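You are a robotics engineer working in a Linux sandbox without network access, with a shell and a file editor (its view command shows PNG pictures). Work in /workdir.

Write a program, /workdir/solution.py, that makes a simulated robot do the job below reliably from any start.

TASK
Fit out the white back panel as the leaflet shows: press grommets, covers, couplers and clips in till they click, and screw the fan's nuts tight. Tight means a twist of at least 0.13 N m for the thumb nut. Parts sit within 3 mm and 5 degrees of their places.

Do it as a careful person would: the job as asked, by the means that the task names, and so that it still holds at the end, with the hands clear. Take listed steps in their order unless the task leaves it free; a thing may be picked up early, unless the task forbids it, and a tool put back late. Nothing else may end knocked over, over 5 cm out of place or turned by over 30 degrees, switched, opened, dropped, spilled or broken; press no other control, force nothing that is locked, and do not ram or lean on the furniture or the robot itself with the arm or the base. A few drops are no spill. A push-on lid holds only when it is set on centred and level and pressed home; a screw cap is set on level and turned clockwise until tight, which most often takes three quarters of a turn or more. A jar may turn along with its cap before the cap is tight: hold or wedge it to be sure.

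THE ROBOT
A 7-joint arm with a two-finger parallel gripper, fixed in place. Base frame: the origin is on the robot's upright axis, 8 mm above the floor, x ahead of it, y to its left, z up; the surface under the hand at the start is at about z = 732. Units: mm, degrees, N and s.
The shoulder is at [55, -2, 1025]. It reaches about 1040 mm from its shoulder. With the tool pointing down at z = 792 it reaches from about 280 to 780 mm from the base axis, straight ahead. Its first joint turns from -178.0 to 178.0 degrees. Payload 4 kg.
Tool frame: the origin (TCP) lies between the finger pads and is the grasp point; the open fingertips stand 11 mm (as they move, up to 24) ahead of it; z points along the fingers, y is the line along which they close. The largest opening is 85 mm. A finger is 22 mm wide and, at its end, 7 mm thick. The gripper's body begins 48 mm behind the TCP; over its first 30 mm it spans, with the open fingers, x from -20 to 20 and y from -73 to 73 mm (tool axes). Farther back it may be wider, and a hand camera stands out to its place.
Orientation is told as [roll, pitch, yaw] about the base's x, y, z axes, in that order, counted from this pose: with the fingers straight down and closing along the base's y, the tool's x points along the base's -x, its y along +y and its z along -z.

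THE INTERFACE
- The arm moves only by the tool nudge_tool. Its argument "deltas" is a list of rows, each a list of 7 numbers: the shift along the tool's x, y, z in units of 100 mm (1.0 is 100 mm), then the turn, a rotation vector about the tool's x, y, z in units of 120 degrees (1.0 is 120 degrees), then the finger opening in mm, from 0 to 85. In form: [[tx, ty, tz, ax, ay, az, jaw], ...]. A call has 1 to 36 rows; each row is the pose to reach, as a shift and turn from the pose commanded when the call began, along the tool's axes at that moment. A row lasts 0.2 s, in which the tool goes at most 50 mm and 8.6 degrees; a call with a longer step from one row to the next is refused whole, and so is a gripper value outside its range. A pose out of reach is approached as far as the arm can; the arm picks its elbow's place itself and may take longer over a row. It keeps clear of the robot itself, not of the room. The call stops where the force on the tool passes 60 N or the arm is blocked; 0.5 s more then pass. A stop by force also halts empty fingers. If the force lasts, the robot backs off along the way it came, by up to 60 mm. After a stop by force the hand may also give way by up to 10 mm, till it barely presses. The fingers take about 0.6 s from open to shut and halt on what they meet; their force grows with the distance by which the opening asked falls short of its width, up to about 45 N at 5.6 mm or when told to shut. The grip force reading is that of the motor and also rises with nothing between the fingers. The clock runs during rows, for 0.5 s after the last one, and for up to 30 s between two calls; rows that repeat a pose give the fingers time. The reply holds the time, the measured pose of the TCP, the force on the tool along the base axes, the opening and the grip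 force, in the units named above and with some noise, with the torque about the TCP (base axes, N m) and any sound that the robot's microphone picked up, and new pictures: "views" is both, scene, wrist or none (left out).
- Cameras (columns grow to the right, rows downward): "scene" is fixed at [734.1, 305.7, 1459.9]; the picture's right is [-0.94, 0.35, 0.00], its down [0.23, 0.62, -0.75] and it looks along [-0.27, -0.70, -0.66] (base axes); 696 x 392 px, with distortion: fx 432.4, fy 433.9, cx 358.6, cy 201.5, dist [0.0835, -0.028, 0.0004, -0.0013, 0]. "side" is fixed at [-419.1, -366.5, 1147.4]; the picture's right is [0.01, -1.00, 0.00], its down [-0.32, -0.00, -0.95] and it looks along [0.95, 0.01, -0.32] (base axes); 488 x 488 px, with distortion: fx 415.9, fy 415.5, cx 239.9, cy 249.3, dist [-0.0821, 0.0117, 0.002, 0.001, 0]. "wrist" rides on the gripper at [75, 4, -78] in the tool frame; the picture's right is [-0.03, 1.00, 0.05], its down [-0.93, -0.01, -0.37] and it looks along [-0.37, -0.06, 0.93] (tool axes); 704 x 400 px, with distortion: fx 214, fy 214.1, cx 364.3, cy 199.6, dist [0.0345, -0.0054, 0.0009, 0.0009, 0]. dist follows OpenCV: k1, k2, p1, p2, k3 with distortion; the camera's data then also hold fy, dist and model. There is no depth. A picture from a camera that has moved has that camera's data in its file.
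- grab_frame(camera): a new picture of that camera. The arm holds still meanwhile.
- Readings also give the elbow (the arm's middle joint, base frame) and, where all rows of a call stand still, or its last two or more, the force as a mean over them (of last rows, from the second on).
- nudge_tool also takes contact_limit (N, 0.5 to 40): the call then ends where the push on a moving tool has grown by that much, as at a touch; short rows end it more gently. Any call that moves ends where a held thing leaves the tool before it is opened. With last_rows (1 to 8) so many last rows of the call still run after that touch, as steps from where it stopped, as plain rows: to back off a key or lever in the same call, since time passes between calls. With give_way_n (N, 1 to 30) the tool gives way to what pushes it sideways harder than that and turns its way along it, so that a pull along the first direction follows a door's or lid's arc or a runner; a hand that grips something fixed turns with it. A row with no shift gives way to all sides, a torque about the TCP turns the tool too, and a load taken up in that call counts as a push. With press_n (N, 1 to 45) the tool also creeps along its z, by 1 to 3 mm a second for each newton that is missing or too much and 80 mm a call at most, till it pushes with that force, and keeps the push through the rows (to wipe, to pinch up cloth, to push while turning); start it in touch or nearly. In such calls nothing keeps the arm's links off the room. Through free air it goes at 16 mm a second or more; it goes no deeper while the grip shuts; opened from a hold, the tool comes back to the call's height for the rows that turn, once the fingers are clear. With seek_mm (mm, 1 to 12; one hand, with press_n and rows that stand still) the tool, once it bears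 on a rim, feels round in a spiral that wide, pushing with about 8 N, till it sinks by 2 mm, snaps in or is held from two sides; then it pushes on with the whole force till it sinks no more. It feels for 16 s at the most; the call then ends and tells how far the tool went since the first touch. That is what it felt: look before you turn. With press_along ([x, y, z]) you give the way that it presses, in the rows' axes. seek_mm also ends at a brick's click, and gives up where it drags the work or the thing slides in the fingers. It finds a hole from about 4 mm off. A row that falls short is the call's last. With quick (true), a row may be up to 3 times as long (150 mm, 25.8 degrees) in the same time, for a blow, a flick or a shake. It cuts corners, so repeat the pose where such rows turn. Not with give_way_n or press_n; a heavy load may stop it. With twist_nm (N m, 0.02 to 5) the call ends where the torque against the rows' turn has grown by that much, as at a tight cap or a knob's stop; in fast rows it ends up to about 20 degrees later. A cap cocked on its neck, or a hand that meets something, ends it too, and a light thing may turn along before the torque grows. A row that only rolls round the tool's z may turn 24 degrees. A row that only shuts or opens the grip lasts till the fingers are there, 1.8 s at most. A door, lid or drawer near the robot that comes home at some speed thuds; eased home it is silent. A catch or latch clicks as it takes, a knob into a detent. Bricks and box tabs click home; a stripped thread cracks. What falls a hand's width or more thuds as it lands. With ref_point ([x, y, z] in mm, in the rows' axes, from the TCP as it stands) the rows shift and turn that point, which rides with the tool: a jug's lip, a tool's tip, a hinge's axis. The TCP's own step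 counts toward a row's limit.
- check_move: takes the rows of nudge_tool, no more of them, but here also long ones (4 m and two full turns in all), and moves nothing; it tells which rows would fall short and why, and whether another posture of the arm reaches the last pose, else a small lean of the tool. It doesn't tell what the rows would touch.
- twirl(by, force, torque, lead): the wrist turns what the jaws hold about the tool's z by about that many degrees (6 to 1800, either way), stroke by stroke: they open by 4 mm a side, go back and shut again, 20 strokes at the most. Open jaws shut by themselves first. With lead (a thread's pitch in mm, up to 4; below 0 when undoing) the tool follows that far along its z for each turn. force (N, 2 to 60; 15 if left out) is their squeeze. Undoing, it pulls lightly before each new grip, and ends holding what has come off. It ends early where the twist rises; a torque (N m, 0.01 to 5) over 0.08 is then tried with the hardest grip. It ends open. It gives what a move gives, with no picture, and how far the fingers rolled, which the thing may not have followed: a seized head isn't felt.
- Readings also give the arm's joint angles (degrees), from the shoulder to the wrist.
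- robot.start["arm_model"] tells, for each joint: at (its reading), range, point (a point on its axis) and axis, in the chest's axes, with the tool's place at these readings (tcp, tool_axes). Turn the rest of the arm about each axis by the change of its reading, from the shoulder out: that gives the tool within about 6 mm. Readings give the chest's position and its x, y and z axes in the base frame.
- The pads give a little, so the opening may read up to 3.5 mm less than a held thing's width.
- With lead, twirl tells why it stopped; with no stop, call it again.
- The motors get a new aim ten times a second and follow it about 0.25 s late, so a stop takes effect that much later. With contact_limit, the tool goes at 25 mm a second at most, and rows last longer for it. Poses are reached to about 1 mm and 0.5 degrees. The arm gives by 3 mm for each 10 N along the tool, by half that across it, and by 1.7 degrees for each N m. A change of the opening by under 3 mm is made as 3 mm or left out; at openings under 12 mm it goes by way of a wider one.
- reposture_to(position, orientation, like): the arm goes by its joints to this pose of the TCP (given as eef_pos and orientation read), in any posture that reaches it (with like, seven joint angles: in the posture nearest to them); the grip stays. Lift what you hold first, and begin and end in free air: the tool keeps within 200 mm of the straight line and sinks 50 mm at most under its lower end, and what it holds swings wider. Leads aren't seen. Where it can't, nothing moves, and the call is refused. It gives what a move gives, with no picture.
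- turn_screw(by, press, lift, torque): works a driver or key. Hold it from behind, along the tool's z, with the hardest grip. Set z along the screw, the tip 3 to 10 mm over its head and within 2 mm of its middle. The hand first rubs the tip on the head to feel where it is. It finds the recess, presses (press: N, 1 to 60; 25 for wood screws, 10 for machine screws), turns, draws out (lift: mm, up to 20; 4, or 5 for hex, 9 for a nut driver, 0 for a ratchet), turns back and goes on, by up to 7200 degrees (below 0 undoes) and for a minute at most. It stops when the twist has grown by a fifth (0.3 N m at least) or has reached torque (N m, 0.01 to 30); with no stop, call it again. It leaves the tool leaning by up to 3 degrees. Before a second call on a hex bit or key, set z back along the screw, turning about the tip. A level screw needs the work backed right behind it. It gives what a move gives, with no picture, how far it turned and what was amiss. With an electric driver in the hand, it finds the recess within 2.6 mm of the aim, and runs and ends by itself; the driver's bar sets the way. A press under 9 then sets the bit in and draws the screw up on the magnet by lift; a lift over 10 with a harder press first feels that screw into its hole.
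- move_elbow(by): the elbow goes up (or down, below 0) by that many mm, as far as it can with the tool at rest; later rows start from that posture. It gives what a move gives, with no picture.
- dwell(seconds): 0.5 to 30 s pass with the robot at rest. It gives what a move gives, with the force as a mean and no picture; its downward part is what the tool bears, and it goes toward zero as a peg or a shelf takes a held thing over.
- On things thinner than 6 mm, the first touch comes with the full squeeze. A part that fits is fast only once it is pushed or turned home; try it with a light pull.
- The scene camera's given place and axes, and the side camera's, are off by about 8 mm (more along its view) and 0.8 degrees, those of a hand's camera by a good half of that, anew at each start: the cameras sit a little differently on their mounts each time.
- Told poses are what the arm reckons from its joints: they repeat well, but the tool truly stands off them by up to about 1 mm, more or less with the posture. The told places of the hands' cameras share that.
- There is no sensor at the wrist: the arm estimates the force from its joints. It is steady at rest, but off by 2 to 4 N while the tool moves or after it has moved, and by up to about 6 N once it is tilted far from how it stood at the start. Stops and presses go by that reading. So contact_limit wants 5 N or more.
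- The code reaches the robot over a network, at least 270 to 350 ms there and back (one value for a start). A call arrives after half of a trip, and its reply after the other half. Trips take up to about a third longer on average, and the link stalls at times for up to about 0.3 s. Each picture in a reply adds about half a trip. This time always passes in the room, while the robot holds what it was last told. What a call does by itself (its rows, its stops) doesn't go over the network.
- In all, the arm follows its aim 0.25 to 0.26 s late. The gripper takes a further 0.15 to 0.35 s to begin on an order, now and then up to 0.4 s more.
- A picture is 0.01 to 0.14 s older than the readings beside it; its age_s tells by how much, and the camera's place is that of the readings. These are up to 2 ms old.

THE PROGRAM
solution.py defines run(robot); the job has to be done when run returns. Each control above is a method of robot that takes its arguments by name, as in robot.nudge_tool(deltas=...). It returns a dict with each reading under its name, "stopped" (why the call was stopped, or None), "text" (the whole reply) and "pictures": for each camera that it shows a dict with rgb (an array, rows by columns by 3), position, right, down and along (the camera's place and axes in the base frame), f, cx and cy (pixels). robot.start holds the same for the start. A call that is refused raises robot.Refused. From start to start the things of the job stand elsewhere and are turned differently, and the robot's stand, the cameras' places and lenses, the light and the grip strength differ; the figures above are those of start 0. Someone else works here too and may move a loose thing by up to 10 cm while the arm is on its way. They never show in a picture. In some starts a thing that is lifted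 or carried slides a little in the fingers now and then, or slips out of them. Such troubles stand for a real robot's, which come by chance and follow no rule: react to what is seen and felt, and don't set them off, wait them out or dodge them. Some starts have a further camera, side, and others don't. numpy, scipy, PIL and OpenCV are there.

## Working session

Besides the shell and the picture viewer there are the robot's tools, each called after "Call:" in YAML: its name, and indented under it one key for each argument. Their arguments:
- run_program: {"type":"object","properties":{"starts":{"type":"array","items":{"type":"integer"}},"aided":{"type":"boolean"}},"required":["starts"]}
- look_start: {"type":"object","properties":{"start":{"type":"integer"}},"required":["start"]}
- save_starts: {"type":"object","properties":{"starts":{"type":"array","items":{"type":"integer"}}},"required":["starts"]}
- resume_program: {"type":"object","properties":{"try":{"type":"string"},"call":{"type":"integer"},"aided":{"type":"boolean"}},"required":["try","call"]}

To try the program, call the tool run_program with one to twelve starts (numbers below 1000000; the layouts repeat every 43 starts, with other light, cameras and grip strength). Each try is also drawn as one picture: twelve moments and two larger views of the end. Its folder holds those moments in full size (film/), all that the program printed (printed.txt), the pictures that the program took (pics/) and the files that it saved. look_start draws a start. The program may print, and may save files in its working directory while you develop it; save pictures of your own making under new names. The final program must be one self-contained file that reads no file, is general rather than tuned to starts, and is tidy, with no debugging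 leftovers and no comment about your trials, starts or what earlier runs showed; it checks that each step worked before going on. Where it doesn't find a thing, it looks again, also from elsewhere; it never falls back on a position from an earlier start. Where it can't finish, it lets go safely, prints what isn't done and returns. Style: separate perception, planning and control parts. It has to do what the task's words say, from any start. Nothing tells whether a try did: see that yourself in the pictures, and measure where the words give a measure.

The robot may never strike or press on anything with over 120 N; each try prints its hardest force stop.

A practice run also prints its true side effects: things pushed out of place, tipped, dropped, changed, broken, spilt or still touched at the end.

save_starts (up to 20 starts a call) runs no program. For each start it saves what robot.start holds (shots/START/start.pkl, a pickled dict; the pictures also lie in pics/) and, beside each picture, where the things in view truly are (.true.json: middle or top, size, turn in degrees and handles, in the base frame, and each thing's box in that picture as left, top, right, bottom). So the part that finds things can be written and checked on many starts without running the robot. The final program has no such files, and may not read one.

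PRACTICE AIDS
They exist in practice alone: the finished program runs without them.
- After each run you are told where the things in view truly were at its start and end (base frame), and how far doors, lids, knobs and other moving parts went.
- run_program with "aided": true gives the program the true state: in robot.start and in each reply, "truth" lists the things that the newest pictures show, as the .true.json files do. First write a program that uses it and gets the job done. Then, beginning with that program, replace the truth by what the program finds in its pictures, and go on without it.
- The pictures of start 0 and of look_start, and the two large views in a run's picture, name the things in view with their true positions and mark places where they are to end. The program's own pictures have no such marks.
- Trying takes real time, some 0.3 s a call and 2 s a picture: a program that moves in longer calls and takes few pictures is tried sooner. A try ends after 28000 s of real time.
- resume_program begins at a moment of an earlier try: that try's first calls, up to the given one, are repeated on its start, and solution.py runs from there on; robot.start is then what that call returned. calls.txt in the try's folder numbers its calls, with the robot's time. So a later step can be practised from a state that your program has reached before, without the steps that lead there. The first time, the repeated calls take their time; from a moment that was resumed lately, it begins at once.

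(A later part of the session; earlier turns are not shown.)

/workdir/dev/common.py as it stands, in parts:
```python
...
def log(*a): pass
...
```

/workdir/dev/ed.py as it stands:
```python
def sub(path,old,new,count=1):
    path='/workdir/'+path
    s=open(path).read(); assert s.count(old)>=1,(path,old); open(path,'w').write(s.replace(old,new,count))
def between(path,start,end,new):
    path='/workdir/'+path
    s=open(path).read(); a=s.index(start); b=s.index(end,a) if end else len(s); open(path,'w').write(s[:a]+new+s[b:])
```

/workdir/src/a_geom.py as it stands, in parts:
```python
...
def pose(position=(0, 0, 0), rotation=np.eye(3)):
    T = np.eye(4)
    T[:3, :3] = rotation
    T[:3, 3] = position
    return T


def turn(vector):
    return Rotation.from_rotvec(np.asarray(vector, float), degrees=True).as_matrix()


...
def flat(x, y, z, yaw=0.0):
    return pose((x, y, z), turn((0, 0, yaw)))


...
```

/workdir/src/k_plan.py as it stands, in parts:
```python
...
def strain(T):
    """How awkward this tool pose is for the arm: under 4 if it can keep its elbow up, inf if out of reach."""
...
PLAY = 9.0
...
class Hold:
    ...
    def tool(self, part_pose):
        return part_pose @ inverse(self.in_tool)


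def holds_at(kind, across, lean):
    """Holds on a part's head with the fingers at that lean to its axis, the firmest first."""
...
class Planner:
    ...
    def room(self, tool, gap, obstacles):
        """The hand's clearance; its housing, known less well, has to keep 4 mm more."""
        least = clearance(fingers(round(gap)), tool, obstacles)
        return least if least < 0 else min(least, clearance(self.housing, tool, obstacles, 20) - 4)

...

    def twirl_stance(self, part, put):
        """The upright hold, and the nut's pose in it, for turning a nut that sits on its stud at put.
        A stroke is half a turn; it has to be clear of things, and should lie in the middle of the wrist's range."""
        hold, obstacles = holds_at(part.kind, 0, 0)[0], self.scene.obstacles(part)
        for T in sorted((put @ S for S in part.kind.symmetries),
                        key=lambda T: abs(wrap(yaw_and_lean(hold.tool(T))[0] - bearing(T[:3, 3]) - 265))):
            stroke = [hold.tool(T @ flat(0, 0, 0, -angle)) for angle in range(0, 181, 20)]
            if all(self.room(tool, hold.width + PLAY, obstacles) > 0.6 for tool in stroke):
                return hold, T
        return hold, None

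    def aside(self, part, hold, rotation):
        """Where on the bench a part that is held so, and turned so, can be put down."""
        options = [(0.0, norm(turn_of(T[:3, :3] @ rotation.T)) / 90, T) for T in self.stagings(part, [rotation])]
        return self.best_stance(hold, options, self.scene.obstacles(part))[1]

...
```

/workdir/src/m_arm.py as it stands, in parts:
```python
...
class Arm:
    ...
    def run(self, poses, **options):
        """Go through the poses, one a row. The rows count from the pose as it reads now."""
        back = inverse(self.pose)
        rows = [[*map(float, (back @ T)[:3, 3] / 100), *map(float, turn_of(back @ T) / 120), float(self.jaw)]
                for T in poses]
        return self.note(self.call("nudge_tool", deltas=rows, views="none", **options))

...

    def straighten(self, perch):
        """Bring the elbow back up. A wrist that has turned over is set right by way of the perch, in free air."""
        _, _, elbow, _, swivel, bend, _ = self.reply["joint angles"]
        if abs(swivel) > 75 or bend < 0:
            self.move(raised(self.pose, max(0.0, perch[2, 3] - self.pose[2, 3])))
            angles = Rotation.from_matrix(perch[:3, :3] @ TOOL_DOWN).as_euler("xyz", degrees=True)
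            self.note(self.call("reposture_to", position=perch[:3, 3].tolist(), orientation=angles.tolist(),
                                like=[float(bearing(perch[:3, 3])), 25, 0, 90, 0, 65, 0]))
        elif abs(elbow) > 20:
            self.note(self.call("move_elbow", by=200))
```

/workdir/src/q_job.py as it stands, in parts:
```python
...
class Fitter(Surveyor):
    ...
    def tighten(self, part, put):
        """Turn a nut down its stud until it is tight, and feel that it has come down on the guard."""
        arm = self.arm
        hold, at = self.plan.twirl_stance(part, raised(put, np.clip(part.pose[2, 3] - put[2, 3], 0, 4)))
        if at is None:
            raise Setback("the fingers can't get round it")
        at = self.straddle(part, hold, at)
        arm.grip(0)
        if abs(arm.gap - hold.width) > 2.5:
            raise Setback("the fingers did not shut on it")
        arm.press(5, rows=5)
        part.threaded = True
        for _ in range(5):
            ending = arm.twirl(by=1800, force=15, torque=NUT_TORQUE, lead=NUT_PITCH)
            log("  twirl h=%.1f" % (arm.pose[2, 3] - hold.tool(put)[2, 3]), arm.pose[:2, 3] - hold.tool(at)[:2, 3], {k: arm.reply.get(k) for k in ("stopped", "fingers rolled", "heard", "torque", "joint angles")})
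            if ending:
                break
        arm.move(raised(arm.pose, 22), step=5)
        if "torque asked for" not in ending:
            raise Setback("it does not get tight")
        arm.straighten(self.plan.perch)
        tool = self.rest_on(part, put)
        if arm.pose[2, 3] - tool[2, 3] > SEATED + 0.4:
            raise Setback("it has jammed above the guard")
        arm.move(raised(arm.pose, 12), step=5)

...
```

```bash
cd /workdir && for s in 302 310; do grep -A22 "pick nut 1" runs/017_start$s/log.txt | cut -c1-250| tail -24;  tail -8 runs/017_start$s/log.txt | cut -c1-250; done; grep -h -E "twirl" runs/013_start20[12]/log.txt | cut -c1-200
```

```text
[490] pick nut 1 goal  cost 0.8
[493]   straddle [332.3, -34.5, -11.6, 0.0, 0.0] yaw/lean 118 0 hover 0.92 [ 0.05 -0.1   0.03] [-58.6, 42.7, 10.6, 93.7, -10.5, 44.6, 11.5]
[498]   shut 18.20 18 [ 0.02  0.54 -0.65] [1.4  0.1  0.22]
[501]   inhand 0.97 [-0.06 -0.02  0.22] [-0.17 -0.43  0.  ] [-29.8, 35.7, 4.9, 100.4, -4.0, 44.2, 4.1]
[501]   panel 1.00 [0.34 0.58 0.05] [-0.07  0.05  0.02]
[507]   touch h=4.2 [-0.28 -0.11] [ 1.2 -0.2  0.2]
[511]   straddle [65.0, 5.7, 28.1, -90.0, 0.0] yaw/lean 238 0 hover 0.94 [-0.26 -0.21  0.03] [-46.1, 36.8, -19.9, 99.7, 16.3, 46.1, 76.4]
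[517]   twirl h=4.1 [-0.49  1.46] {'stopped': None, 'fingers rolled': 1020.0, 'heard': None, 'torque': [0.02, 0.05, -0.07], 'joint angles': [4.1, 50.2, 61.3, 102.8, -50.8, 59.4, -165.5]}
[518]   twirl h=2.9 [-0.59  0.46] {'stopped': None, 'fingers rolled': 900.0, 'heard': None, 'torque': [-0.02, 0.38, -0.2], 'joint angles': [3.2, 50.3, 60.9, 102.5, -51.1, 59.9, -165.0]}
[519]   twirl h=2.6 [-0.29  0.36] {'stopped': 'the twist at the wrist rose to the torque asked for', 'fingers rolled': 284.0, 'heard': None, 'torque': [0.1, -0.07, 0.15], 'joint angles': [-14.2, 39.4, 28.9, 101.5, -25.3, 46.1, -56.8]}
[523]   rest h=-1.1 0.00 lean 0 [-0.05  0.15] [ 1.7  0.8 -0.1]
[528] confirm nut 2 [223.9, 7.0, -11.9, 0.0, 0.0] 0.84
[528] pick nut 2 goal  cost 0.8
[530]   straddle [223.9, 7.0, -11.9, 0.0, 0.0] yaw/lean 133 0 hover 0.89 [ 0.01 -0.27 -0.04] [-49.2, 41.5, 4.1, 96.1, -4.1, 42.3, 8.1]
[534]   shut 17.20 18 [-0.71 -0.16  0.83] [ 1.12 -0.17 -0.26]
[538] SABO nut 2 [104.9, 44.8, 41.1, 14.6, 0.2]
[538] SETBACK nut 2 SABO the held thing left the tool [104.8, 45.6, 71.3, 89.6, 179.8] 0.00 [-36.4, 39.7, 1.5, 91.4, -1.0, 49.0, 5.7]
[546]   hunt nut 2 [104.9, 44.8, 8.0] 3 0.77 [105.2, 44.5, 28.0, 122.3, 0.0]
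[548]   straddle [105.0, 45.0, 28.0, -105.0, 0.0] yaw/lean 223 0 hover 0.95 [-0.37 -0.06  0.02] [-51.8, 41.8, -23.6, 90.6, 19.7, 51.9, 64.1]
[554]   twirl h=3.7 [ 0.58 -0.07] {'stopped': None, 'fingers rolled': 1000.0, 'heard': None, 'torque': [-0.03, -0.01, -0.04], 'joint angles': [-5.0, 52.1, 56.6, 93.4, -47.4, 61.5, -161.8]}
[555]   twirl h=3.7 [0.18 0.03] {'stopped': None, 'fingers rolled': 900.0, 'heard': None, 'torque': [0.07, 0.17, -0.11], 'joint angles': [-4.8, 52.9, 57.8, 92.8, -48.1, 63.2, -161.7]}
[556]   twirl h=3.5 [ 0.38 -0.27] {'stopped': 'the twist at the wrist rose to the torque asked for', 'fingers rolled': 258.0, 'heard': None, 'torque': [0.02, 0.23, -0.14], 'joint angles': [-23.1, 42.5, 22.5, 92.1, -18.6, 49.7, -40.7]}
[560]   rest h=-1.1 0.00 lean 0 [-0.3  -0.64] [1.7 1.2 0.1]
[538] SABO nut 2 [104.9, 44.8, 41.1, 14.6, 0.2]
[538] SETBACK nut 2 SABO the held thing left the tool [104.8, 45.6, 71.3, 89.6, 179.8] 0.00 [-36.4, 39.7, 1.5, 91.4, -1.0, 49.0, 5.7]
[546]   hunt nut 2 [104.9, 44.8, 8.0] 3 0.77 [105.2, 44.5, 28.0, 122.3, 0.0]
[548]   straddle [105.0, 45.0, 28.0, -105.0, 0.0] yaw/lean 223 0 hover 0.95 [-0.37 -0.06  0.02] [-51.8, 41.8, -23.6, 90.6, 19.7, 51.9, 64.1]
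[554]   twirl h=3.7 [ 0.58 -0.07] {'stopped': None, 'fingers rolled': 1000.0, 'heard': None, 'torque': [-0.03, -0.01, -0.04], 'joint angles': [-5.0, 52.1, 56.6, 93.4, -47.4, 61.5, -161.8]}
[555]   twirl h=3.7 [0.18 0.03] {'stopped': None, 'fingers rolled': 900.0, 'heard': None, 'torque': [0.07, 0.17, -0.11], 'joint angles': [-4.8, 52.9, 57.8, 92.8, -48.1, 63.2, -161.7]}
[556]   twirl h=3.5 [ 0.38 -0.27] {'stopped': 'the twist at the wrist rose to the torque asked for', 'fingers rolled': 258.0, 'heard': None, 'torque': [0.02, 0.23, -0.14], 'joint angles': [-23.1, 42.5, 22.5, 92.1, -18.6, 49.7, -40.7]}
[560]   rest h=-1.1 0.00 lean 0 [-0.3  -0.64] [1.7 1.2 0.1]
[429]   hunt nut 1 [215.6, -22.4, -4.0] 3 0.92 [216.1, -21.3, -11.7, -172.3, 2.6]
[429] pick nut 1 goal  cost 0.8
[431]   straddle [216.1, -21.3, -11.7, 7.7, 2.6] yaw/lean 110 -3 hover 0.96 [ 0.06 -0.1  -0.06] [-75.7, 64.9, 4.2, 43.1, -2.5, 74.4, 8.1]
[435]   shut 16.70 18 [-0.11  0.03 -0.31] [-0.78 -0.01  1.52]
[438]   inhand 0.97 [ 0.25 -0.26  0.69] [0.78 1.67 0.  ] [-63.1, 55.9, 3.2, 57.0, -2.9, 67.3, 0.7]
[438]   panel 1.00 [ 0.26  0.18 -0.08] [-0.03  0.01 -0.06]
[444]   touch h=8.5 [-0.07 -0.02] [-0.3 -0.5  2.2]
[446]   seek h=3.1 [-0.47  0.28] [1.91 3.31 1.82]
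[450]   straddle [65.2, 5.2, 27.0, -107.5, 0.0] yaw/lean 203 0 hover 0.98 [-1.26 -0.09  0.13] [-70.6, 56.4, -14.9, 56.8, 13.1, 68.0, 79.8]
[456]   twirl h=1.4 [2.79 0.29] {'stopped': None, 'fingers rolled': 990.0, 'heard': None, 'torque': [-0.22, -0.09, -0.14], 'joint angles': [-46.0, 62.5, 46.3, 58.5, -41.2, 73.8, -161.8]}
[457]   twirl h=-0.6 [1.19 1.09] {'stopped': None, 'fingers rolled': 900.0, 'heard': None, 'torque': [-0.02, -0.13, -0.21], 'joint angles': [-46.9, 62.7, 45.5, 57.8, -41.3, 74.5, -161.7]}
[458]   twirl h=-1.3 [ 0.69 -0.31] {'stopped': 'the twist at the wrist rose to the torque asked for', 'fingers rolled': 284.0, 'heard': None, 'torque': [-0.45, -0.09, -0.13], 'joint angles': [-55.6, 58.4, 22.0, 57.6, -20.3, 67.9, -52.6]}
[462]   rest h=-0.3 0.00 lean 0 [ 0.73 -0.1 ] [0.9 1.4 2.8]
[467] confirm nut 2 [280.7, 2.7, -12.0, 0.0, 0.0] 0.90
[467] pick nut 2 goal  cost 0.8
[469]   straddle [280.7, 2.7, -12.0, 0.0, 0.0] yaw/lean 100 7 hover 0.95 [-0.12 -0.06 -0.04] [-80.0, 65.1, 4.5, 43.1, -4.8, 65.1, 3.3]
[472]   shut 18.00 18 [-0.2   0.07  0.15] [-0.7   1.83  1.91]
[476] SABO nut 2 [105.3, 44.5, 42.0, 15.1, 0.2]
[476] SETBACK nut 2 SABO the held thing left the tool [104.6, 42.1, 71.3, 75.2, 172.8] 0.00 [-66.0, 57.0, 2.4, 54.9, -2.5, 60.9, 3.4]
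[484]   hunt nut 2 [105.3, 44.5, 8.0] 3 0.78 [104.8, 44.6, 28.1, -130.0, 0.0]
[486]   straddle [105.0, 45.0, 28.0, -105.0, 0.0] yaw/lean 205 0 hover 0.95 [-0.33  0.32 -0.02] [-71.4, 65.5, -17.5, 36.7, 16.3, 79.5, 85.7]
[491]   twirl h=2.5 [ 0.05 -0.77] {'stopped': None, 'fingers rolled': 980.0, 'heard': None, 'torque': [-0.12, 0.04, -0.19], 'joint angles': [-57.7, 67.1, 33.1, 39.1, -30.8, 79.7, -157.2]}
[492]   twirl h=0.6 [ 0.25 -0.77] {'stopped': None, 'fingers rolled': 900.0, 'heard': None, 'torque': [-0.1, -0.26, -0.14], 'joint angles': [-57.2, 67.0, 34.4, 40.3, -32.5, 78.9, -156.7]}
[493]   twirl h=0.5 [-0.15 -0.37] {'stopped': 'the twist at the wrist rose to the torque asked for', 'fingers rolled': 284.0, 'heard': None, 'torque': [-0.43, -0.16, -0.11], 'joint angles': [-61.8, 65.0, 17.5, 40.8, -16.7, 75.4, -54.0]}
[476] SABO nut 2 [105.3, 44.5, 42.0, 15.1, 0.2]
[476] SETBACK nut 2 SABO the held thing left the tool [104.6, 42.1, 71.3, 75.2, 172.8] 0.00 [-66.0, 57.0, 2.4, 54.9, -2.5, 60.9, 3.4]
[484]   hunt nut 2 [105.3, 44.5, 8.0] 3 0.78 [104.8, 44.6, 28.1, -130.0, 0.0]
[486]   straddle [105.0, 45.0, 28.0, -105.0, 0.0] yaw/lean 205 0 hover 0.95 [-0.33  0.32 -0.02] [-71.4, 65.5, -17.5, 36.7, 16.3, 79.5, 85.7]
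[491]   twirl h=2.5 [ 0.05 -0.77] {'stopped': None, 'fingers rolled': 980.0, 'heard': None, 'torque': [-0.12, 0.04, -0.19], 'joint angles': [-57.7, 67.1, 33.1, 39.1, -30.8, 79.7, -157.2]}
[492]   twirl h=0.6 [ 0.25 -0.77] {'stopped': None, 'fingers rolled': 900.0, 'heard': None, 'torque': [-0.1, -0.26, -0.14], 'joint angles': [-57.2, 67.0, 34.4, 40.3, -32.5, 78.9, -156.7]}
[493]   twirl h=0.5 [-0.15 -0.37] {'stopped': 'the twist at the wrist rose to the torque asked for', 'fingers rolled': 284.0, 'heard': None, 'torque': [-0.43, -0.16, -0.11], 'joint angles': [-61.8, 65.0, 17.5, 40.8, -16.7, 75.4, -54.0]}
[496]   rest h=-0.1 0.00 lean 0 [ 0.11 -0.05] [0.1 0.4 2.1]
[373]   twirl h=2.9 [-0.89  0.53] {'stopped': None, 'fingers rolled': 920.0, 'heard': None, 'torque': [0.21, -0.46, 0.07], 'joint angles': [-35.1, 51.7, 61.0, 95.4, -49.5, 64.5, -160.5]}
[374]   twirl h=1.2 [0.21 0.33] {'stopped': None, 'fingers rolled': 900.0, 'heard': None, 'torque': [0.36, -0.24, 0.11], 'joint angles': [-34.5, 52.4, 62.7, 96.1, -51.8, 65.0, -159.4]}
[375]   twirl h=1.2 [-0.39 -0.07] {'stopped': 'the twist at the wrist rose to the torque asked for', 'fingers rolled': 327.0, 'heard': None, 'torque': [0.04, -0.32, -0.06], 'joint angles': [-37.5, 48.
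[412]   twirl h=3.1 [-1.03  0.65] {'stopped': None, 'fingers rolled': 920.0, 'heard': None, 'torque': [0.63, -0.34, -0.19], 'joint angles': [-43.4, 54.2, 56.9, 85.1, -48.2, 67.3, -163.0]}
[413]   twirl h=1.6 [-0.83  0.25] {'stopped': None, 'fingers rolled': 900.0, 'heard': None, 'torque': [0.41, -0.25, -0.05], 'joint angles': [-42.1, 54.8, 59.0, 86.3, -50.3, 66.9, -162.4]}
[414]   twirl h=1.4 [-0.73  0.05] {'stopped': 'the twist at the wrist rose to the torque asked for', 'fingers rolled': 331.0, 'heard': None, 'torque': [0.04, -0.16, 0.03], 'joint angles': [-43.3, 53.1
[412]   twirl h=2.5 [-0.3   0.01] {'stopped': None, 'fingers rolled': 900.0, 'heard': None, 'torque': [0.1, 0.05, 0.06], 'joint angles': [-45.3, 61.3, 46.7, 61.3, -41.4, 73.3, -162.6]}
[413]   twirl h=0.5 [-1.1  -0.89] {'stopped': None, 'fingers rolled': 900.0, 'heard': None, 'torque': [-0.02, 0.37, -0.09], 'joint angles': [-45.6, 61.5, 47.0, 61.4, -42.5, 73.4, -161.8]}
[414]   twirl h=0.4 [-1.9  -0.79] {'stopped': 'the twist at the wrist rose to the torque asked for', 'fingers rolled': 336.0, 'heard': None, 'torque': [-0.06, 0.21, 0.09], 'joint angles': [-49.1, 59.3
[449]   twirl h=2.8 [ 1.34 -0.43] {'stopped': None, 'fingers rolled': 890.0, 'heard': None, 'torque': [0.25, 0.24, 0.04], 'joint angles': [-55.2, 65.3, 37.1, 44.8, -33.8, 77.7, -158.6]}
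[450]   twirl h=0.7 [0.04 0.17] {'stopped': None, 'fingers rolled': 900.0, 'heard': None, 'torque': [0.27, 0.09, 0.12], 'joint angles': [-55.3, 65.7, 37.9, 44.8, -34.9, 78.0, -158.6]}
[451]   twirl h=-0.6 [ 0.14 -0.33] {'stopped': 'the twist at the wrist rose to the torque asked for', 'fingers rolled': 373.0, 'heard': None, 'torque': [0.21, 0.32, -0.01], 'joint angles': [-63.2, 63.
```

```bash
cd /workdir && grep -h "torque asked" runs/01[135]_*/log.txt | sed -E "s/.*twirl (h=[-0-9.]+).*rolled': ([0-9.]+).*joint angles': (.*)\}/\1 \2 \3/" | sort -k2 -n | awk '{print $1,$2,$5,$9}' | tr '\n' ';'; echo; cat src/a_geom.py src/d_things.py
```

```text
h=1.1 322.0 46.1, -98.5];h=1.9 322.0 44.6, -110.1];h=0.6 327.0 51.5, -129.3];h=1.2 327.0 55.4, -129.4];h=2.1 327.0 43.0, -141.2];h=3.3 327.0 45.0, -125.7];h=-0.1 330.0 49.4, -138.1];h=1.4 331.0 55.0, -142.6];h=-0.4 333.0 33.0, -116.1];h=0.3 335.0 43.2, -113.7];h=0.8 335.0 49.3, -114.8];h=1.2 335.0 40.1, -109.2];h=1.2 335.0 27.7, -112.4];h=1.6 335.0 46.0, -118.9];h=2.0 335.0 43.5, -120.0];h=2.4 335.0 50.0, -122.9];h=0.4 336.0 37.7, -119.5];h=0.8 336.0 44.2, -117.5];h=1.2 336.0 49.9, -122.3];h=2.6 336.0 49.6, -125.7];h=-0.2 337.0 53.2, -144.1];h=1.7 340.0 48.9, -140.1];h=1.2 341.0 41.4, -146.6];h=2.4 341.0 48.8, -132.8];h=1.3 346.0 45.6, -108.6];h=-0.3 361.0 9.2, -15.3];h=-0.3 361.0 18.9, -18.3];h=-1.4 361.0 14.2, -8.8];h=0.8 361.0 10.8, -5.9];h=2.2 361.0 12.1, -5.1];h=1.6 363.0 15.4, -20.2];h=1.8 372.0 6.4, -7.7];h=-0.3 373.0 7.6, -10.9];h=-0.6 373.0 11.7, -17.6];h=-1.2 373.0 8.3, -15.2];h=-1.2 373.0 14.3, -19.1];h=0.3 373.0 10.9, -14.9];h=0.4 373.0 9.1, -9.3];h=0.7 373.0 15.3, -23.5];h=3.6 373.0 14.1, -16.0];h=3.7 373.0 14.9, -27.8];
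from functools import cached_property, lru_cache
from itertools import product

import cv2
import numpy as np
from scipy.optimize import least_squares
from scipy.spatial.transform import Rotation

# ======================================================================================
# Geometry: poses are 4 x 4 matrices, lengths mm, angles degrees
# ======================================================================================

UP = np.array([0.0, 0.0, 1.0])
TOOL_DOWN = np.diag([-1.0, 1.0, -1.0])


def pose(position=(0, 0, 0), rotation=np.eye(3)):
    T = np.eye(4)
    T[:3, :3] = rotation
    T[:3, 3] = position
    return T


def turn(vector):
    return Rotation.from_rotvec(np.asarray(vector, float), degrees=True).as_matrix()


def turn_of(rotation):
    return Rotation.from_matrix(rotation[:3, :3]).as_rotvec(degrees=True)


def flat(x, y, z, yaw=0.0):
    return pose((x, y, z), turn((0, 0, yaw)))


def twist(six):
    return pose(six[:3], turn(six[3:6]))


def inverse(T):
    return pose(-T[:3, :3].T @ T[:3, 3], T[:3, :3].T)


def apply(T, points):
    return np.asarray(points, float) @ T[:3, :3].T + T[:3, 3]


def raised(T, by):
    return pose((0, 0, by)) @ T


def yaw_of(T):
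    return np.degrees(np.arctan2(T[1, 0], T[0, 0]))


def tilt_of(T):
    return np.degrees(np.arccos(np.clip(T[2, 2], -1, 1)))


def wrap(angle, period=360.0):
    return (angle + period / 2) % period - period / 2


def norm(vector):
    return float(np.linalg.norm(vector))


def reading_pose(reply):
    angles = Rotation.from_euler("xyz", reply["orientation"], degrees=True)
    return pose(reply["eef_pos"], angles.as_matrix() @ TOOL_DOWN)


# ======================================================================================
# The things of the job. A part's origin is the middle of the face on which it seats;
# the panel's is the middle of its top, with y away from the robot.
# ======================================================================================

PANEL_SIZE = (300.0, 150.0)
PANEL_HOLES = {
    "large grommet": ((-100, 28), (40.9,)), "small grommet": ((-20, 28), (30.9,)),
    "fan": ((85, 25), (33.0,)), "aerial coupler": ((-115, -43), (16.9,)),
    "network coupler": ((-65, -43), (17.0, 21.0)), "video coupler": ((-12, -43), (27.0, 13.0)),
    "clip 1": ((35, -47), (7.0, 11.0)), "clip 2": ((80, -47), (7.0, 11.0)), "clip 3": ((125, -47), (7.0, 11.0)),
}
STUD_PLACES = ((65, 5), (105, 45))
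STUD_TOP = 34.0
STUDS = Shape([Cylinder(4, 0, STUD_TOP, at) for at in STUD_PLACES])
TRAY_LEVEL = -12.0
BENCH_LEVEL = -28.0
TRAY_PLACES = ((285, -10), (-285, -10))
TRAY_SIZE = (170.0, 220.0)
TRAY = Shape([Box(*TRAY_SIZE, BENCH_LEVEL - TRAY_LEVEL, 0, spacing=4)], halo=-1)
CRADLE = Shape([Box(*PANEL_SIZE, -5, 0, spacing=4), Box(330, 180, BENCH_LEVEL, -5, spacing=4)], halo=-1)
BENCH = Shape([Box(3000, 3000, BENCH_LEVEL - 100, BENCH_LEVEL, spacing=1000)], halo=-1)
BENCH_AREA = ((-430, 490), (-265, 230))
ANYWHERE = Shape([Box(3000, 3000, BENCH_LEVEL, 14, spacing=1000)])
LEAFLET_SLOPE = 63.0
NEAREST_LEAFLET = 102.0
SQUARE = [(i, j) for i in (-20, 20) for j in (-20, 20)]
MESH = [(i * 8.5, j * 8.5) for i in (-1.5, -0.5, 0.5, 1.5) for j in (-1.5, -0.5, 0.5, 1.5)]
CLIP_PROFILE = [(side * y, z) for side in (1, -1)
                for y, z in [(10.8, 0), (10.8, 16), (3.2, 16), (3.2, 12.2), (5.6, 12.2), (5.6, 4.2)][::side]]


class Kind:
    """size: the head across x and y; sides: the heights between which the fingers can hold it;
    period: the turn after which it looks the same (0 if round); bore: the opening in its middle."""

    def __init__(self, name, size, sides, period, shape, bore=0):
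        self.name, self.size, self.sides, self.period, self.shape, self.bore = name, size, sides, period, shape, bore
        self.top = max(shape.hull[:, 2].max(), shape.marks[:, 2].max(initial=0))
        self.peg = -shape.hull[:, 2].min()
        self.symmetries = [flat(0, 0, 0, yaw) for yaw in np.arange(0, 360, period or 15)]


KINDS = {kind.name: kind for kind in (
    Kind("large grommet", (48, 48), (0, 8), 0,
         Shape([Cylinder(48, 0, 8), Cylinder(40, -11, 0)], [ring(32.6, 8), ring(32.6, -11)]), 32.6),
    Kind("small grommet", (38, 38), (0, 8), 0,
         Shape([Cylinder(38, 0, 8), Cylinder(30, -11, 0)], [ring(22.6, 8), ring(22.6, -11)]), 22.6),
    Kind("large cover", (44, 44), (0, 8), 0,
         Shape([Cylinder(44, 0, 8), Cylinder(32, -7, 0)], [ring(40, 10), ring(22, 10)], [Cylinder(40, 8, 10)])),
    Kind("small cover", (34, 34), (0, 8), 0,
         Shape([Cylinder(34, 0, 8), Cylinder(22, -7, 0)], [ring(30, 10), ring(16.4, 10)], [Cylinder(30, 8, 10)])),
    Kind("aerial coupler", (22, 22), (0, 8), 0,
         Shape([Cylinder(21.8, 0, 8), Cylinder(10.3, 8, 16), Cylinder(15.7, -11, 0)], [ring(8, 16)])),
    Kind("network coupler", (21, 25), (0, 11), 180,
         Shape([Box(21, 25, 0, 11), Box(16, 20, -11, 0)], [oblong(11.5, 10.5, 11)])),
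    Kind("video coupler", (31, 17), (0, 11), 180,
         Shape([Box(31, 17, 0, 11), Box(26, 12, -11, 0)], [oblong(15.5, 5.5, 11)])),
    Kind("clip", (14, 22), (0, 16), 180,
         Shape([Box(6, 10, -10, 0)], [extruded(CLIP_PROFILE, 13.5)],
               [Box(13.5, 21.6, 0, 4.2)] + [Box(13.5, 5.2, 3, 16, (0, y)) for y in (-8.2, 8.2)]
               + [Box(13.5, 7.6, 12.2, 16, (0, y)) for y in (-7, 7)])),
    Kind("fan", (50, 50), (0, 15), 90,
         Shape([Box(50, 50, 0, 15)], [ring(43, 15), ring(14, 15)] + [ring(5, z, at) for at in SQUARE for z in (0, 15)])),
    Kind("guard", (50, 50), (0, 9), 90,
         Shape([Box(50, 50, 0, 9)], [oblong(6.5, 6.5, z, at, 3) for at in MESH for z in (0, 9)]
               + [ring(5, z, at) for at in SQUARE for z in (0, 9)])),
    Kind("nut", (18, 18), (4, 13), 0,
         Shape([Cylinder(17.7, 4, 13), Cylinder(10, 0, 4)], [ring(4.1, 13), ring(4.1, 0)])),
)}

# The leaflet's steps in their order: part, kind, its place on the panel, and the part that it sits on.
STEPS = (
    ("large grommet", "large grommet", (-100, 28, 0), None),
    ("small grommet", "small grommet", (-20, 28, 0), None),
    ("large cover", "large cover", (-100, 28, 8), "large grommet"),
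    ("small cover", "small cover", (-20, 28, 8), "small grommet"),
    ("aerial coupler", "aerial coupler", (-115, -43, 0), None),
    ("network coupler", "network coupler", (-65, -43, 0), None),
    ("video coupler", "video coupler", (-12, -43, 0), None),
    ("clip 1", "clip", (35, -47, 0), None),
    ("clip 2", "clip", (80, -47, 0), None),
    ("clip 3", "clip", (125, -47, 0), None),
    ("fan", "fan", (85, 25, 0), None),
    ("guard", "guard", (85, 25, 15), "fan"),
    ("nut 1", "nut", (65, 5, 24), "guard"),
    ("nut 2", "nut", (105, 45, 24), "guard"),
)
```

```bash
cd /workdir/dev && python3 - <<'E'
from ed import *
sub('src/m_arm.py','''    def straighten(self, perch):''','''    def unwind(self, position):
        """With the tool at that position, roll the wrist back to the middle of its range."""
        roll = self.reply["joint angles"][6]
        self.run([pose(position, self.pose[:3, :3] @ turn((0, 0, u * roll))) for u in np.linspace(0, 1, 26)])

    def straighten(self, perch):''')
sub('src/q_job.py','''        part.threaded = True
        for _ in range(5):''','''        part.threaded = True
        middle = (*arm.pose[:2, 3], hold.tool(put)[2, 3] + 1)
        for _ in range(5):''')
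sub('src/q_job.py','''            if ending:
                break
''','''            arm.unwind(middle)
            log("  unwound", arm.pose[:3, 3] - middle, arm.force, arm.gap, arm.reply["joint angles"], arm.reply["stopped"])
            if ending:
                break
''')
between('src/k_plan.py','    def twirl_stance','    def aside','''    def twirl_stance(self, part, put):
        """The upright hold, and the nut's pose in it, for turning a nut that sits on its stud at put.
        The hand has to stay clear of things through a whole stroke."""
        hold, obstacles = holds_at(part.kind, 0, 0)[0], self.scene.obstacles(part)
        for T in sorted((put @ S for S in part.kind.symmetries), key=lambda T: strain(hold.tool(T))):
            stroke = [hold.tool(T @ flat(0, 0, 0, -angle)) for angle in range(0, 221, 20)]
            if all(self.room(tool, hold.width + PLAY, obstacles) > 0.6 for tool in stroke):
                return hold, T
        return hold, None

''')
E
cat t25.py; cat ../src/h_locate.py ../src/i_search.py
```

```text
from common import *
import time
NAMES={'large grommet cover':'large cover','small grommet cover':'small cover','cable clip':'clip','cooling fan':'fan','fan guard':'guard','thumb nut':'nut'}
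def truth(s):
    th={}
    for k in range(s,200,43):
        if k!=s and len(th)>=15: break
        cur={}
        for f in glob.glob(f'/workdir/shots/{k}/pics/*.true.json'):
            for t in json.load(open(f))['things']: cur[(t['name'],tuple(t['centre']))]=t
        if len(cur)>len(th): th=cur
    return list(th.values())
def scene_of(s):
    th=truth(s); P=[t for t in th if t['name']=='back panel']
    if P: P=P[0]; panel=flat(*P['centre'][:2],P['foot_top_z'][0]+12,P['yaw'])
    else:
        n=[t for t in th if t['name']=='network coupler'][0]; panel=flat(*n['centre'],n['yaw'])@flat(285,95,12)
    S=Scene(panel)
    for t in th:
        k=NAMES.get(t['name'],t['name'])
        for p in S.parts:
            if p.kind.name==k and p.pose is None:
                z=round((t['foot_top_z'][0]+p.kind.peg-panel[2,3]+12)/3)*3-12+panel[2,3]
                p.pose=p.slot=nearest_alike(p.kind,flat(*t['centre'][:2],z,t['yaw']),S.goal(p)); break
    cam=pose((78,2,-78),Rotation.from_matrix(np.column_stack([[-0.03,1,.05],[-.93,-.01,-.37],[-.37,-.06,.93]])).as_matrix())
    return S,Planner(S,cam)
if __name__=='__main__':
  for s in [int(a) for a in sys.argv[1:]]:
    S,P=scene_of(s); out=[]; t=time.time()
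    for p in S.parts:
        if p.pose is None: out.append('?'); continue
        v=[P.vantage(p.pose[:3,3],145,*l) is not None for l in LOOKS[1:]]
        m=P.transfer(p)
        if m is None: out.append('NONE'); continue
        out.append('%.0f%s%s%s'%(m.cost,'' if m.final else 'S','R'*m.hold.rough,'v'*(2-sum(v))))
        if m.final and p.kind.period and abs(wrap(yaw_of(m.put)-yaw_of(S.panel)))>1: out[-1]+='T'
        if not m.final:
            p.pose=m.put; m=P.transfer(p); out[-1]+='>%.0f'%m.cost+('' if m.final else 'S')
        p.pose=S.goal(p)
        if P.press_stance(p,p.pose)[0] is None: out[-1]+='!press'
        if p.kind.name=='nut' and P.twirl_stance(p,raised(p.pose,4))[1] is None: out[-1]+='!twirl'
    print(s,' '.join(out),'%.0fs'%(time.time()-t),flush=True)


# ======================================================================================
# Perception 5: parts on the trays, in the fingers and in their places
# ======================================================================================

SURE = 0.58
LIKELY = 0.45
GONE = 0.35


def upright_give(kind, height=1.0):
    return (5, 5, height, 0, 0, 8 if kind.period else 0)


def nearest_alike(kind, T, other):
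    """Of the poses in which the part looks the same as at T, the one turned least from the other."""
    return min((T @ S for S in kind.symmetries), key=lambda alike: norm(turn_of(inverse(other) @ alike)))


def find_leaflet(views, scene):
    """The line along which the leaflet stands on the bench, as its y and yaw in the panel's frame,
    or None. The paper is less red than the wood before it."""
    xs, ys = np.arange(-110, 111, 2.0), np.arange(85, 300, 2.0)
    x, y = np.meshgrid(xs, ys)
    bench = scene.panel @ flat(0, 0, BENCH_LEVEL)
    points = apply(bench, np.column_stack([x.ravel(), y.ravel(), np.zeros(x.size)]))
    samples = []
    for view in views:
        rgb, valid = view.plan(bench, xs, ys)
        valid &= ~hidden(points, view.eye, [*view.screens, *scene.boards[1:]], 3).reshape(x.shape)
        samples.append(np.column_stack([x[valid], y[valid], np.log((rgb[..., 2] + 10) / (rgb[..., 0] + 10))[valid]]))
    x, y, blue = np.vstack(samples).T
    best = (0.08, None)
    for yaw in np.arange(-20, 20.5, 1.0):
        across = np.clip((y - x * np.tan(np.radians(yaw))) / 2, 0, None).astype(int)
        sums, counts = (np.convolve(np.bincount(across, weights, 200), np.ones(7))[:200] for weights in (blue, None))
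        rise = np.where(np.minimum(counts[7:], counts[:-7]) > 250,
                        (sums / (counts + 1e-6))[7:] - (sums / (counts + 1e-6))[:-7], 0)
        if rise.max() > best[0]:
            best = (rise.max(), (2.0 * (rise.argmax() + 1), yaw))
    return best[1]


def tray_fits(views, tray, scene, least):
    """Where parts that aren't known yet may stand upright on a tray or in its slots, as (merit, kind, pose).
    Large shapes get a lead, since small ones can be read into their patterns."""
    fits = []
    for kind in dict.fromkeys(part.kind for part in scene.parts if part.pose is None):
        for view in views:
            for guess in propose(view, kind, tray, np.array(TRAY_SIZE) / 2, scene.others(), 6):
                T, share = fit_shape(views, kind.shape, guess, upright_give(kind), scene.solids())
                if share > least and abs(T[2, 3] - tray[2, 3]) < 1.8:
                    fits.append((share + max(kind.size) / 200, kind, T))
    return fits


def find_on_trays(scene, tray_views):
    """Give the best fits that don't overlap to the parts of their kinds. A second round looks between them."""
    for least in (SURE, LIKELY):
        fits = [fit for tray, views in zip(scene.trays, tray_views) for fit in tray_fits(views, tray, scene, least)]
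        for _, kind, T in sorted(fits, key=lambda fit: -fit[0]):
            waiting = [part for part in scene.parts if part.kind is kind and part.pose is None]
            if waiting and clearance(kind.shape, T, scene.others()) > 1:
                part = waiting[0]
                part.pose = part.slot = nearest_alike(kind, T, scene.goal(part))


def find_in_hand(view, kind, tool, in_tool):
    """Where a part sits in the fingers, in the tool frame, and the share of it that is seen.
    One picture hardly tells the distance; that is settled by taking a slide to go downward."""
    expected = tool @ in_tool
    middle = apply(expected, (0, 0, np.mean(kind.sides)))
    fits = []
    for slide in (0, 2, 4, 6.5, 9):
        for pivot in (0, -9, 9, -20, 20):
            moved = pose(middle - slide * UP, turn(pivot * tool[:3, 1])) @ pose(-middle) @ expected
            T, share = fit_shape([view], kind.shape, moved, (4, 4, 4, 3, 3, 2 if kind.period else 0), [])
            fits.append((share - 0.004 * slide - 0.008 * abs(pivot), T))
    share, T = max(fits, key=lambda fit: fit[0])
    ray = apply(T, (0, 0, kind.top)) - view.eye
    weights = np.array([1 / 0.4, 1 / 0.4, 1 / 4.0])
    shift = apply(T, (0, 0, np.mean(kind.sides))) - middle
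    along = -np.dot(weights * shift, weights * ray) / np.dot(weights * ray, weights * ray)
    return inverse(tool) @ pose(along * ray) @ T, share


# ======================================================================================
# Perception 6: a part that has gone astray and may lie any way
# ======================================================================================

UNKNOWN = 0.3
WIDE, NARROW = (5, 3.5, 2.5, 1.5, 1.2), (2, 1.5, 1.2)


def unlikeness(colours, expectations):
    """For each pixel, how far it is from the nearest of the expectations (where it holds, colours); else inf."""
    least = np.full(colours.shape[:2], np.inf)
    for valid, expected in expectations:
        if valid.sum() > 2000:
            valid, change = valid.reshape(least.shape), colours - expected
            change -= np.median(change[valid], axis=0)
            light = change.mean(2)
            unlike = np.hypot(light / 0.5, np.linalg.norm(change - light[..., None], axis=2) / 0.11)
            least = np.where(valid, np.minimum(least, unlike), least)
    return least


def novelty(view, references, scene, part):
    """For each pixel, from 0 to 1: how unlike the references it shows its spot of the boards,
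    or, where none of them saw that spot, how unlike the rest of that board."""
    grid = np.dstack(np.meshgrid(np.arange(0.5, view.width, 2), np.arange(0.5, view.height, 2)))
    ends = view.eye + 900 * view.rays(grid)
    reach = np.min([shape.entry(T, view.eye[None], ends, 0) for shape, T in scene.boards], axis=0)
    points = view.eye + np.minimum(reach, 1)[:, None] * (ends - view.eye)
    screens = [*view.screens, (STUDS, scene.panel), scene.leaflet, *scene.others(part)]
    bare = (reach < 1) & ~hidden(points, view.eye, screens, 1)
    earlier = []
    for reference in references:
        uv, valid = reference.project(points)
        valid &= reference.shows(uv) & bare
        valid[valid] = ~hidden(points[valid], reference.eye, [*reference.screens, *scene.boards, scene.leaflet], 0.5)
        earlier.append((valid, reference.sample(uv.reshape(grid.shape), reference.tones)))
    local, (low, high) = apply(inverse(scene.panel), points), np.transpose(BENCH_AREA)
    bare &= np.all((low < local[:, :2]) & (local[:, :2] < high), axis=1) & ~scene.in_holes(points[:, :2], 3)
    boards = [(bare & (np.abs(local[:, 2] - level) < 0.1), 0) for level in (0, TRAY_LEVEL, BENCH_LEVEL)]
    colours = view.sample(grid, view.tones)
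    unlike = unlikeness(colours, earlier)
    unlike = np.where(np.isfinite(unlike), unlike, unlikeness(colours, boards))
    new = np.where(np.isfinite(unlike), np.clip((unlike - 0.45) / 0.6, 0, 1), UNKNOWN).astype(np.float32)
    return cv2.resize(cv2.morphologyEx(new, cv2.MORPH_OPEN, np.ones((3, 3))), (view.width, view.height))


def sightings(views, maps, scene, kind, count):
    """Where, by the views' novelty maps, something of this kind's size may lie, as (strength, point)."""
    cell, spread = 3.0, 0.45 * kind.shape.radius
    xs, ys = (np.arange(*limits, cell) for limits in BENCH_AREA)
    places = apply(scene.panel, np.dstack([*np.meshgrid(xs, ys), np.zeros((len(ys), len(xs)))]))
    floor = scene.heights(places.reshape(-1, 3)[:, :2], scene.boards).reshape(places.shape[:2])
    layers = []
    for height in np.arange(2, 46, 4):
        points = np.dstack([places[..., :2], floor + height])
        seen = []
        for view, new in zip(views, maps):
            uv, covered = view.project(points)
            layer = np.where(covered & view.shows(uv), view.sample(uv, new), 0.5 * UNKNOWN)
            seen.append(cv2.GaussianBlur(layer.astype(np.float32), (0, 0), spread / cell))
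        layers.append((np.mean(seen, axis=0) + np.min(seen, axis=0)) / 2)
    return [(strength, np.array([*places[row, column, :2],
                                 floor[row, column] + 2 + 4 * np.argmax([layer[row, column] for layer in layers])]))
            for row, column, strength in peaks(np.max(layers, axis=0), count, int(kind.shape.radius / cell))]


@lru_cache(maxsize=None)
def attitudes(kind):
    """Rotations that cover, evenly, all the ways in which a part can look."""
    step = np.clip(260 / kind.shape.radius, 9, 15)
    rotations = []
    for tilt in np.linspace(0, 180, 2 * round(90 / step) + 1):
        toward = np.linspace(0, 360, max(1, round(360 * np.sin(np.radians(tilt)) / step)), endpoint=False)
        spins = np.linspace(0, kind.period, max(1, round(kind.period / step)), endpoint=False)
        rotations += [turn((0, 0, a)) @ turn((tilt, 0, 0)) @ turn((0, 0, b)) for a in toward for b in spins]
    return rotations


@lru_cache(maxsize=None)
def rests(kind):
    """Rotations with which a part can lie on a flat board."""
    rotations = []
    for spin in range(0, kind.period or 1, 90):
        profile = (kind.shape.hull @ turn((0, 0, spin)).T)[:, 1:].round(3).astype(np.float32)
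        outline = cv2.convexHull(profile)[:, 0]
        rotations += [turn((-np.degrees(np.arctan2(z, y)), 0, 0)) @ turn((0, 0, spin))
                      for y, z in np.roll(outline, -1, axis=0) - outline if z <= 0 and np.hypot(y, z) > 5]
    return rotations


def best_shifted(views, shape, poses, shifts, blur, count):
    """Each pose is given the shift with which its edges suit the pictures best. Returns the best of them."""
    point, fields, offsets = apply(poses[0], shape.middle), [], []
    for view in views:
        field = grain_field(view.rgb, np.ones(view.rgb.shape[:2]), blur * view.focal[0] / norm(point - view.eye))
        fields.append((field[..., 0] + 1j * field[..., 1]).astype(np.complex64).ravel())
        offsets.append(np.round(view.project(point + shifts)[0] - view.project(point)[0]) @ (1, view.width))
    found = []
    for T in poses:
        score, total = np.zeros(len(shifts)), 10
        for view, field, offset in zip(views, fields, offsets):
            points, directions = shape.edges(T, view.eye)
            some = slice(None, None, 1 + len(points) // 70)
            uv, normals, seen = image_normals(view, apply(T, points[some]), directions[some] @ T[:3, :3].T)
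            pixels = (np.round(uv[seen]) @ (1, view.width)).astype(int) + offset.astype(int)[:, None]
            score += (field.take(pixels, mode="clip") @ (normals[seen] @ (1, -1j)).astype(np.complex64) ** 2).real
            total += seen.sum()
        found.append((score.max() / total, pose(shifts[score.argmax()]) @ T))
    return [T for _, T in sorted(found, key=lambda item: -item[0])[:count]]


def poses_near(views, kind, point, floor):
    """Likely poses with the part's middle near that point: lying on a floor of that height, or any way."""
    shape = kind.shape
    step = max(1.4, shape.radius / 13)

    def shifts(across, up):
        return step * np.stack(np.meshgrid(across, across, up), -1).reshape(-1, 3)

    def centred(rotation):
        return pose(point - rotation @ shape.middle, rotation)

    lying = [centred(turn((0, 0, yaw)) @ rotation) for rotation in rests(kind) for yaw in range(0, 360, 8)
             if yaw < (kind.period or 1) or abs(rotation[2, 2]) < 0.99]
    lying = [raised(T, floor - apply(T, shape.hull)[:, 2].min()) for T in lying]
    anyhow = [centred(rotation) for rotation in attitudes(kind)]
    return (best_shifted(views, shape, lying, shifts(np.arange(-5, 5.1, 0.5), [0]), 0.4 * step, 16)
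            + best_shifted(views, shape, anyhow, shifts(np.arange(-5, 6), np.arange(-6, 9, 2)), 0.6 * step, 24))


def overlap(views, maps, kind, T):
    """How well the part at T accounts for what is new around it, from 0 to 1."""
    shares = []
    for view, new in zip(views, maps):
        outline = np.zeros(new.shape, np.uint8)
        for solid in kind.shape.solids:
            cv2.fillConvexPoly(outline, cv2.convexHull(np.round(view.project(apply(T, solid.hull))[0]).astype(np.int32)), 1)
        inside, about = outline > 0, cv2.dilate(outline, np.ones((25, 25))) > 0
        spill = np.clip(new[about & ~inside] - UNKNOWN, 0, 1).sum()
        shares.append(new[inside].sum() / (inside.sum() + spill + 1))
    return float(np.mean(shares))


def implausible(scene, part, T):
    """By how many mm the part at T would sink into the boards or hang in the air.
    As long as its slot isn't known, its peg may reach into a tray anywhere."""
    skin = part.kind.shape.skin
    if part.slot is None and tilt_of(T) < 8 and abs(T[2, 3] - scene.trays[0][2, 3]) < 2:
        skin = skin[skin[:, 2] >= 0]
    skin = apply(T, skin)
    skin = skin[~scene.in_holes(skin[:, :2], 2.5)]
    sunk = -min(shape.distance(place, skin).min(initial=0) for shape, place in scene.boards)
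    return max(sunk, clearance(part.kind.shape, T, scene.solids(part)))


def blind_spots(scene, part, centre):
    """Points near the centre where the part could lie without looking new: where it was, in its slot,
    in its place, or on another part."""
    places = np.array([T[:2, 3] for T in (part.lead, part.slot, scene.goal(part)) if T is not None])
    if part.lead is not None:
        around = part.lead[:2, 3] + sorted(product(range(-45, 46, 15), repeat=2), key=norm)[1:]
        places = np.vstack([places, around[scene.on_others(around, part)]])
    places = places[np.linalg.norm(places - centre[:2], axis=1) < 60]
    return list(np.column_stack([places, scene.heights(places, scene.boards + scene.others(part)) + 6]))


def search(views, references, scene, part, centre):
    """The merit of the likeliest pose of a part that may lie any way, and that pose. The views aim at the centre."""
    kind, screens = part.kind, scene.solids(part)
    maps = [novelty(view, references, scene, part) for view in views]
    flip = pose(kind.shape.middle, turn((180, 0, 0))) @ pose(-kind.shape.middle)

    def judged(guess, reaches, tilt=12):
        give = (5, 5, 6, tilt, tilt, 12 if kind.period else 0)
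        T, share = fit_shape(views, kind.shape, guess, give, screens, reaches)
        shown = np.mean([edges_in_view(view, kind.shape, T, screens) for view in views])
        middle = apply(T, kind.shape.middle)
        at_rest = any(abs(tilt_of(rotation) - tilt_of(T)) < 5 for rotation in rests(kind))
        doubt = (0.05 * max(0, implausible(scene, part, T) - 1.5) + 0.03 * (tilt_of(T) > 110)
                 - 0.05 * at_rest - 0.02 * (tilt == 0)
                 + 0.15 * (scene.on_others(middle[None, :2], part)[0] and not scene.entered(part, T))
                 + 0.15 * sum(norm(middle - point) < 10 for point in part.misgrips))
        return ((share - 0.4) * np.sqrt(shown / len(kind.shape.edges(np.eye(4), (0, 50, 150))[0]))
                + 0.4 * overlap(views, maps, kind, T) - doubt), T

    spots = [point for strength, point in sightings(views, maps, scene, kind, 3) if strength > UNKNOWN + 0.1]
    best = (-1.0, None)
    for spot in spots + blind_spots(scene, part, centre):
        floor, top = (scene.heights(spot[None, :2], scene.boards + more)[0] for more in ([], scene.others(part)))
        guesses = poses_near(views, kind, spot, top if top < spot[2] else floor)
        fits = sorted((judged(T, reaches) for T in guesses for reaches in (WIDE, NARROW)), key=lambda fit: -fit[0])
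        fits += [judged(raised(T @ twin, up), WIDE) for _, T in fits[:2] for twin in (np.eye(4), flip) for up in (0, 5)]
        T = max(fits, key=lambda fit: fit[0])[1]
        if tilt_of(T) < 8:
            fits.append(judged(flat(*T[:3, 3], yaw_of(T)), NARROW, tilt=0))
        best = max([best, *fits], key=lambda fit: fit[0])
        if best[0] > 0.55:
            break
    return best
```

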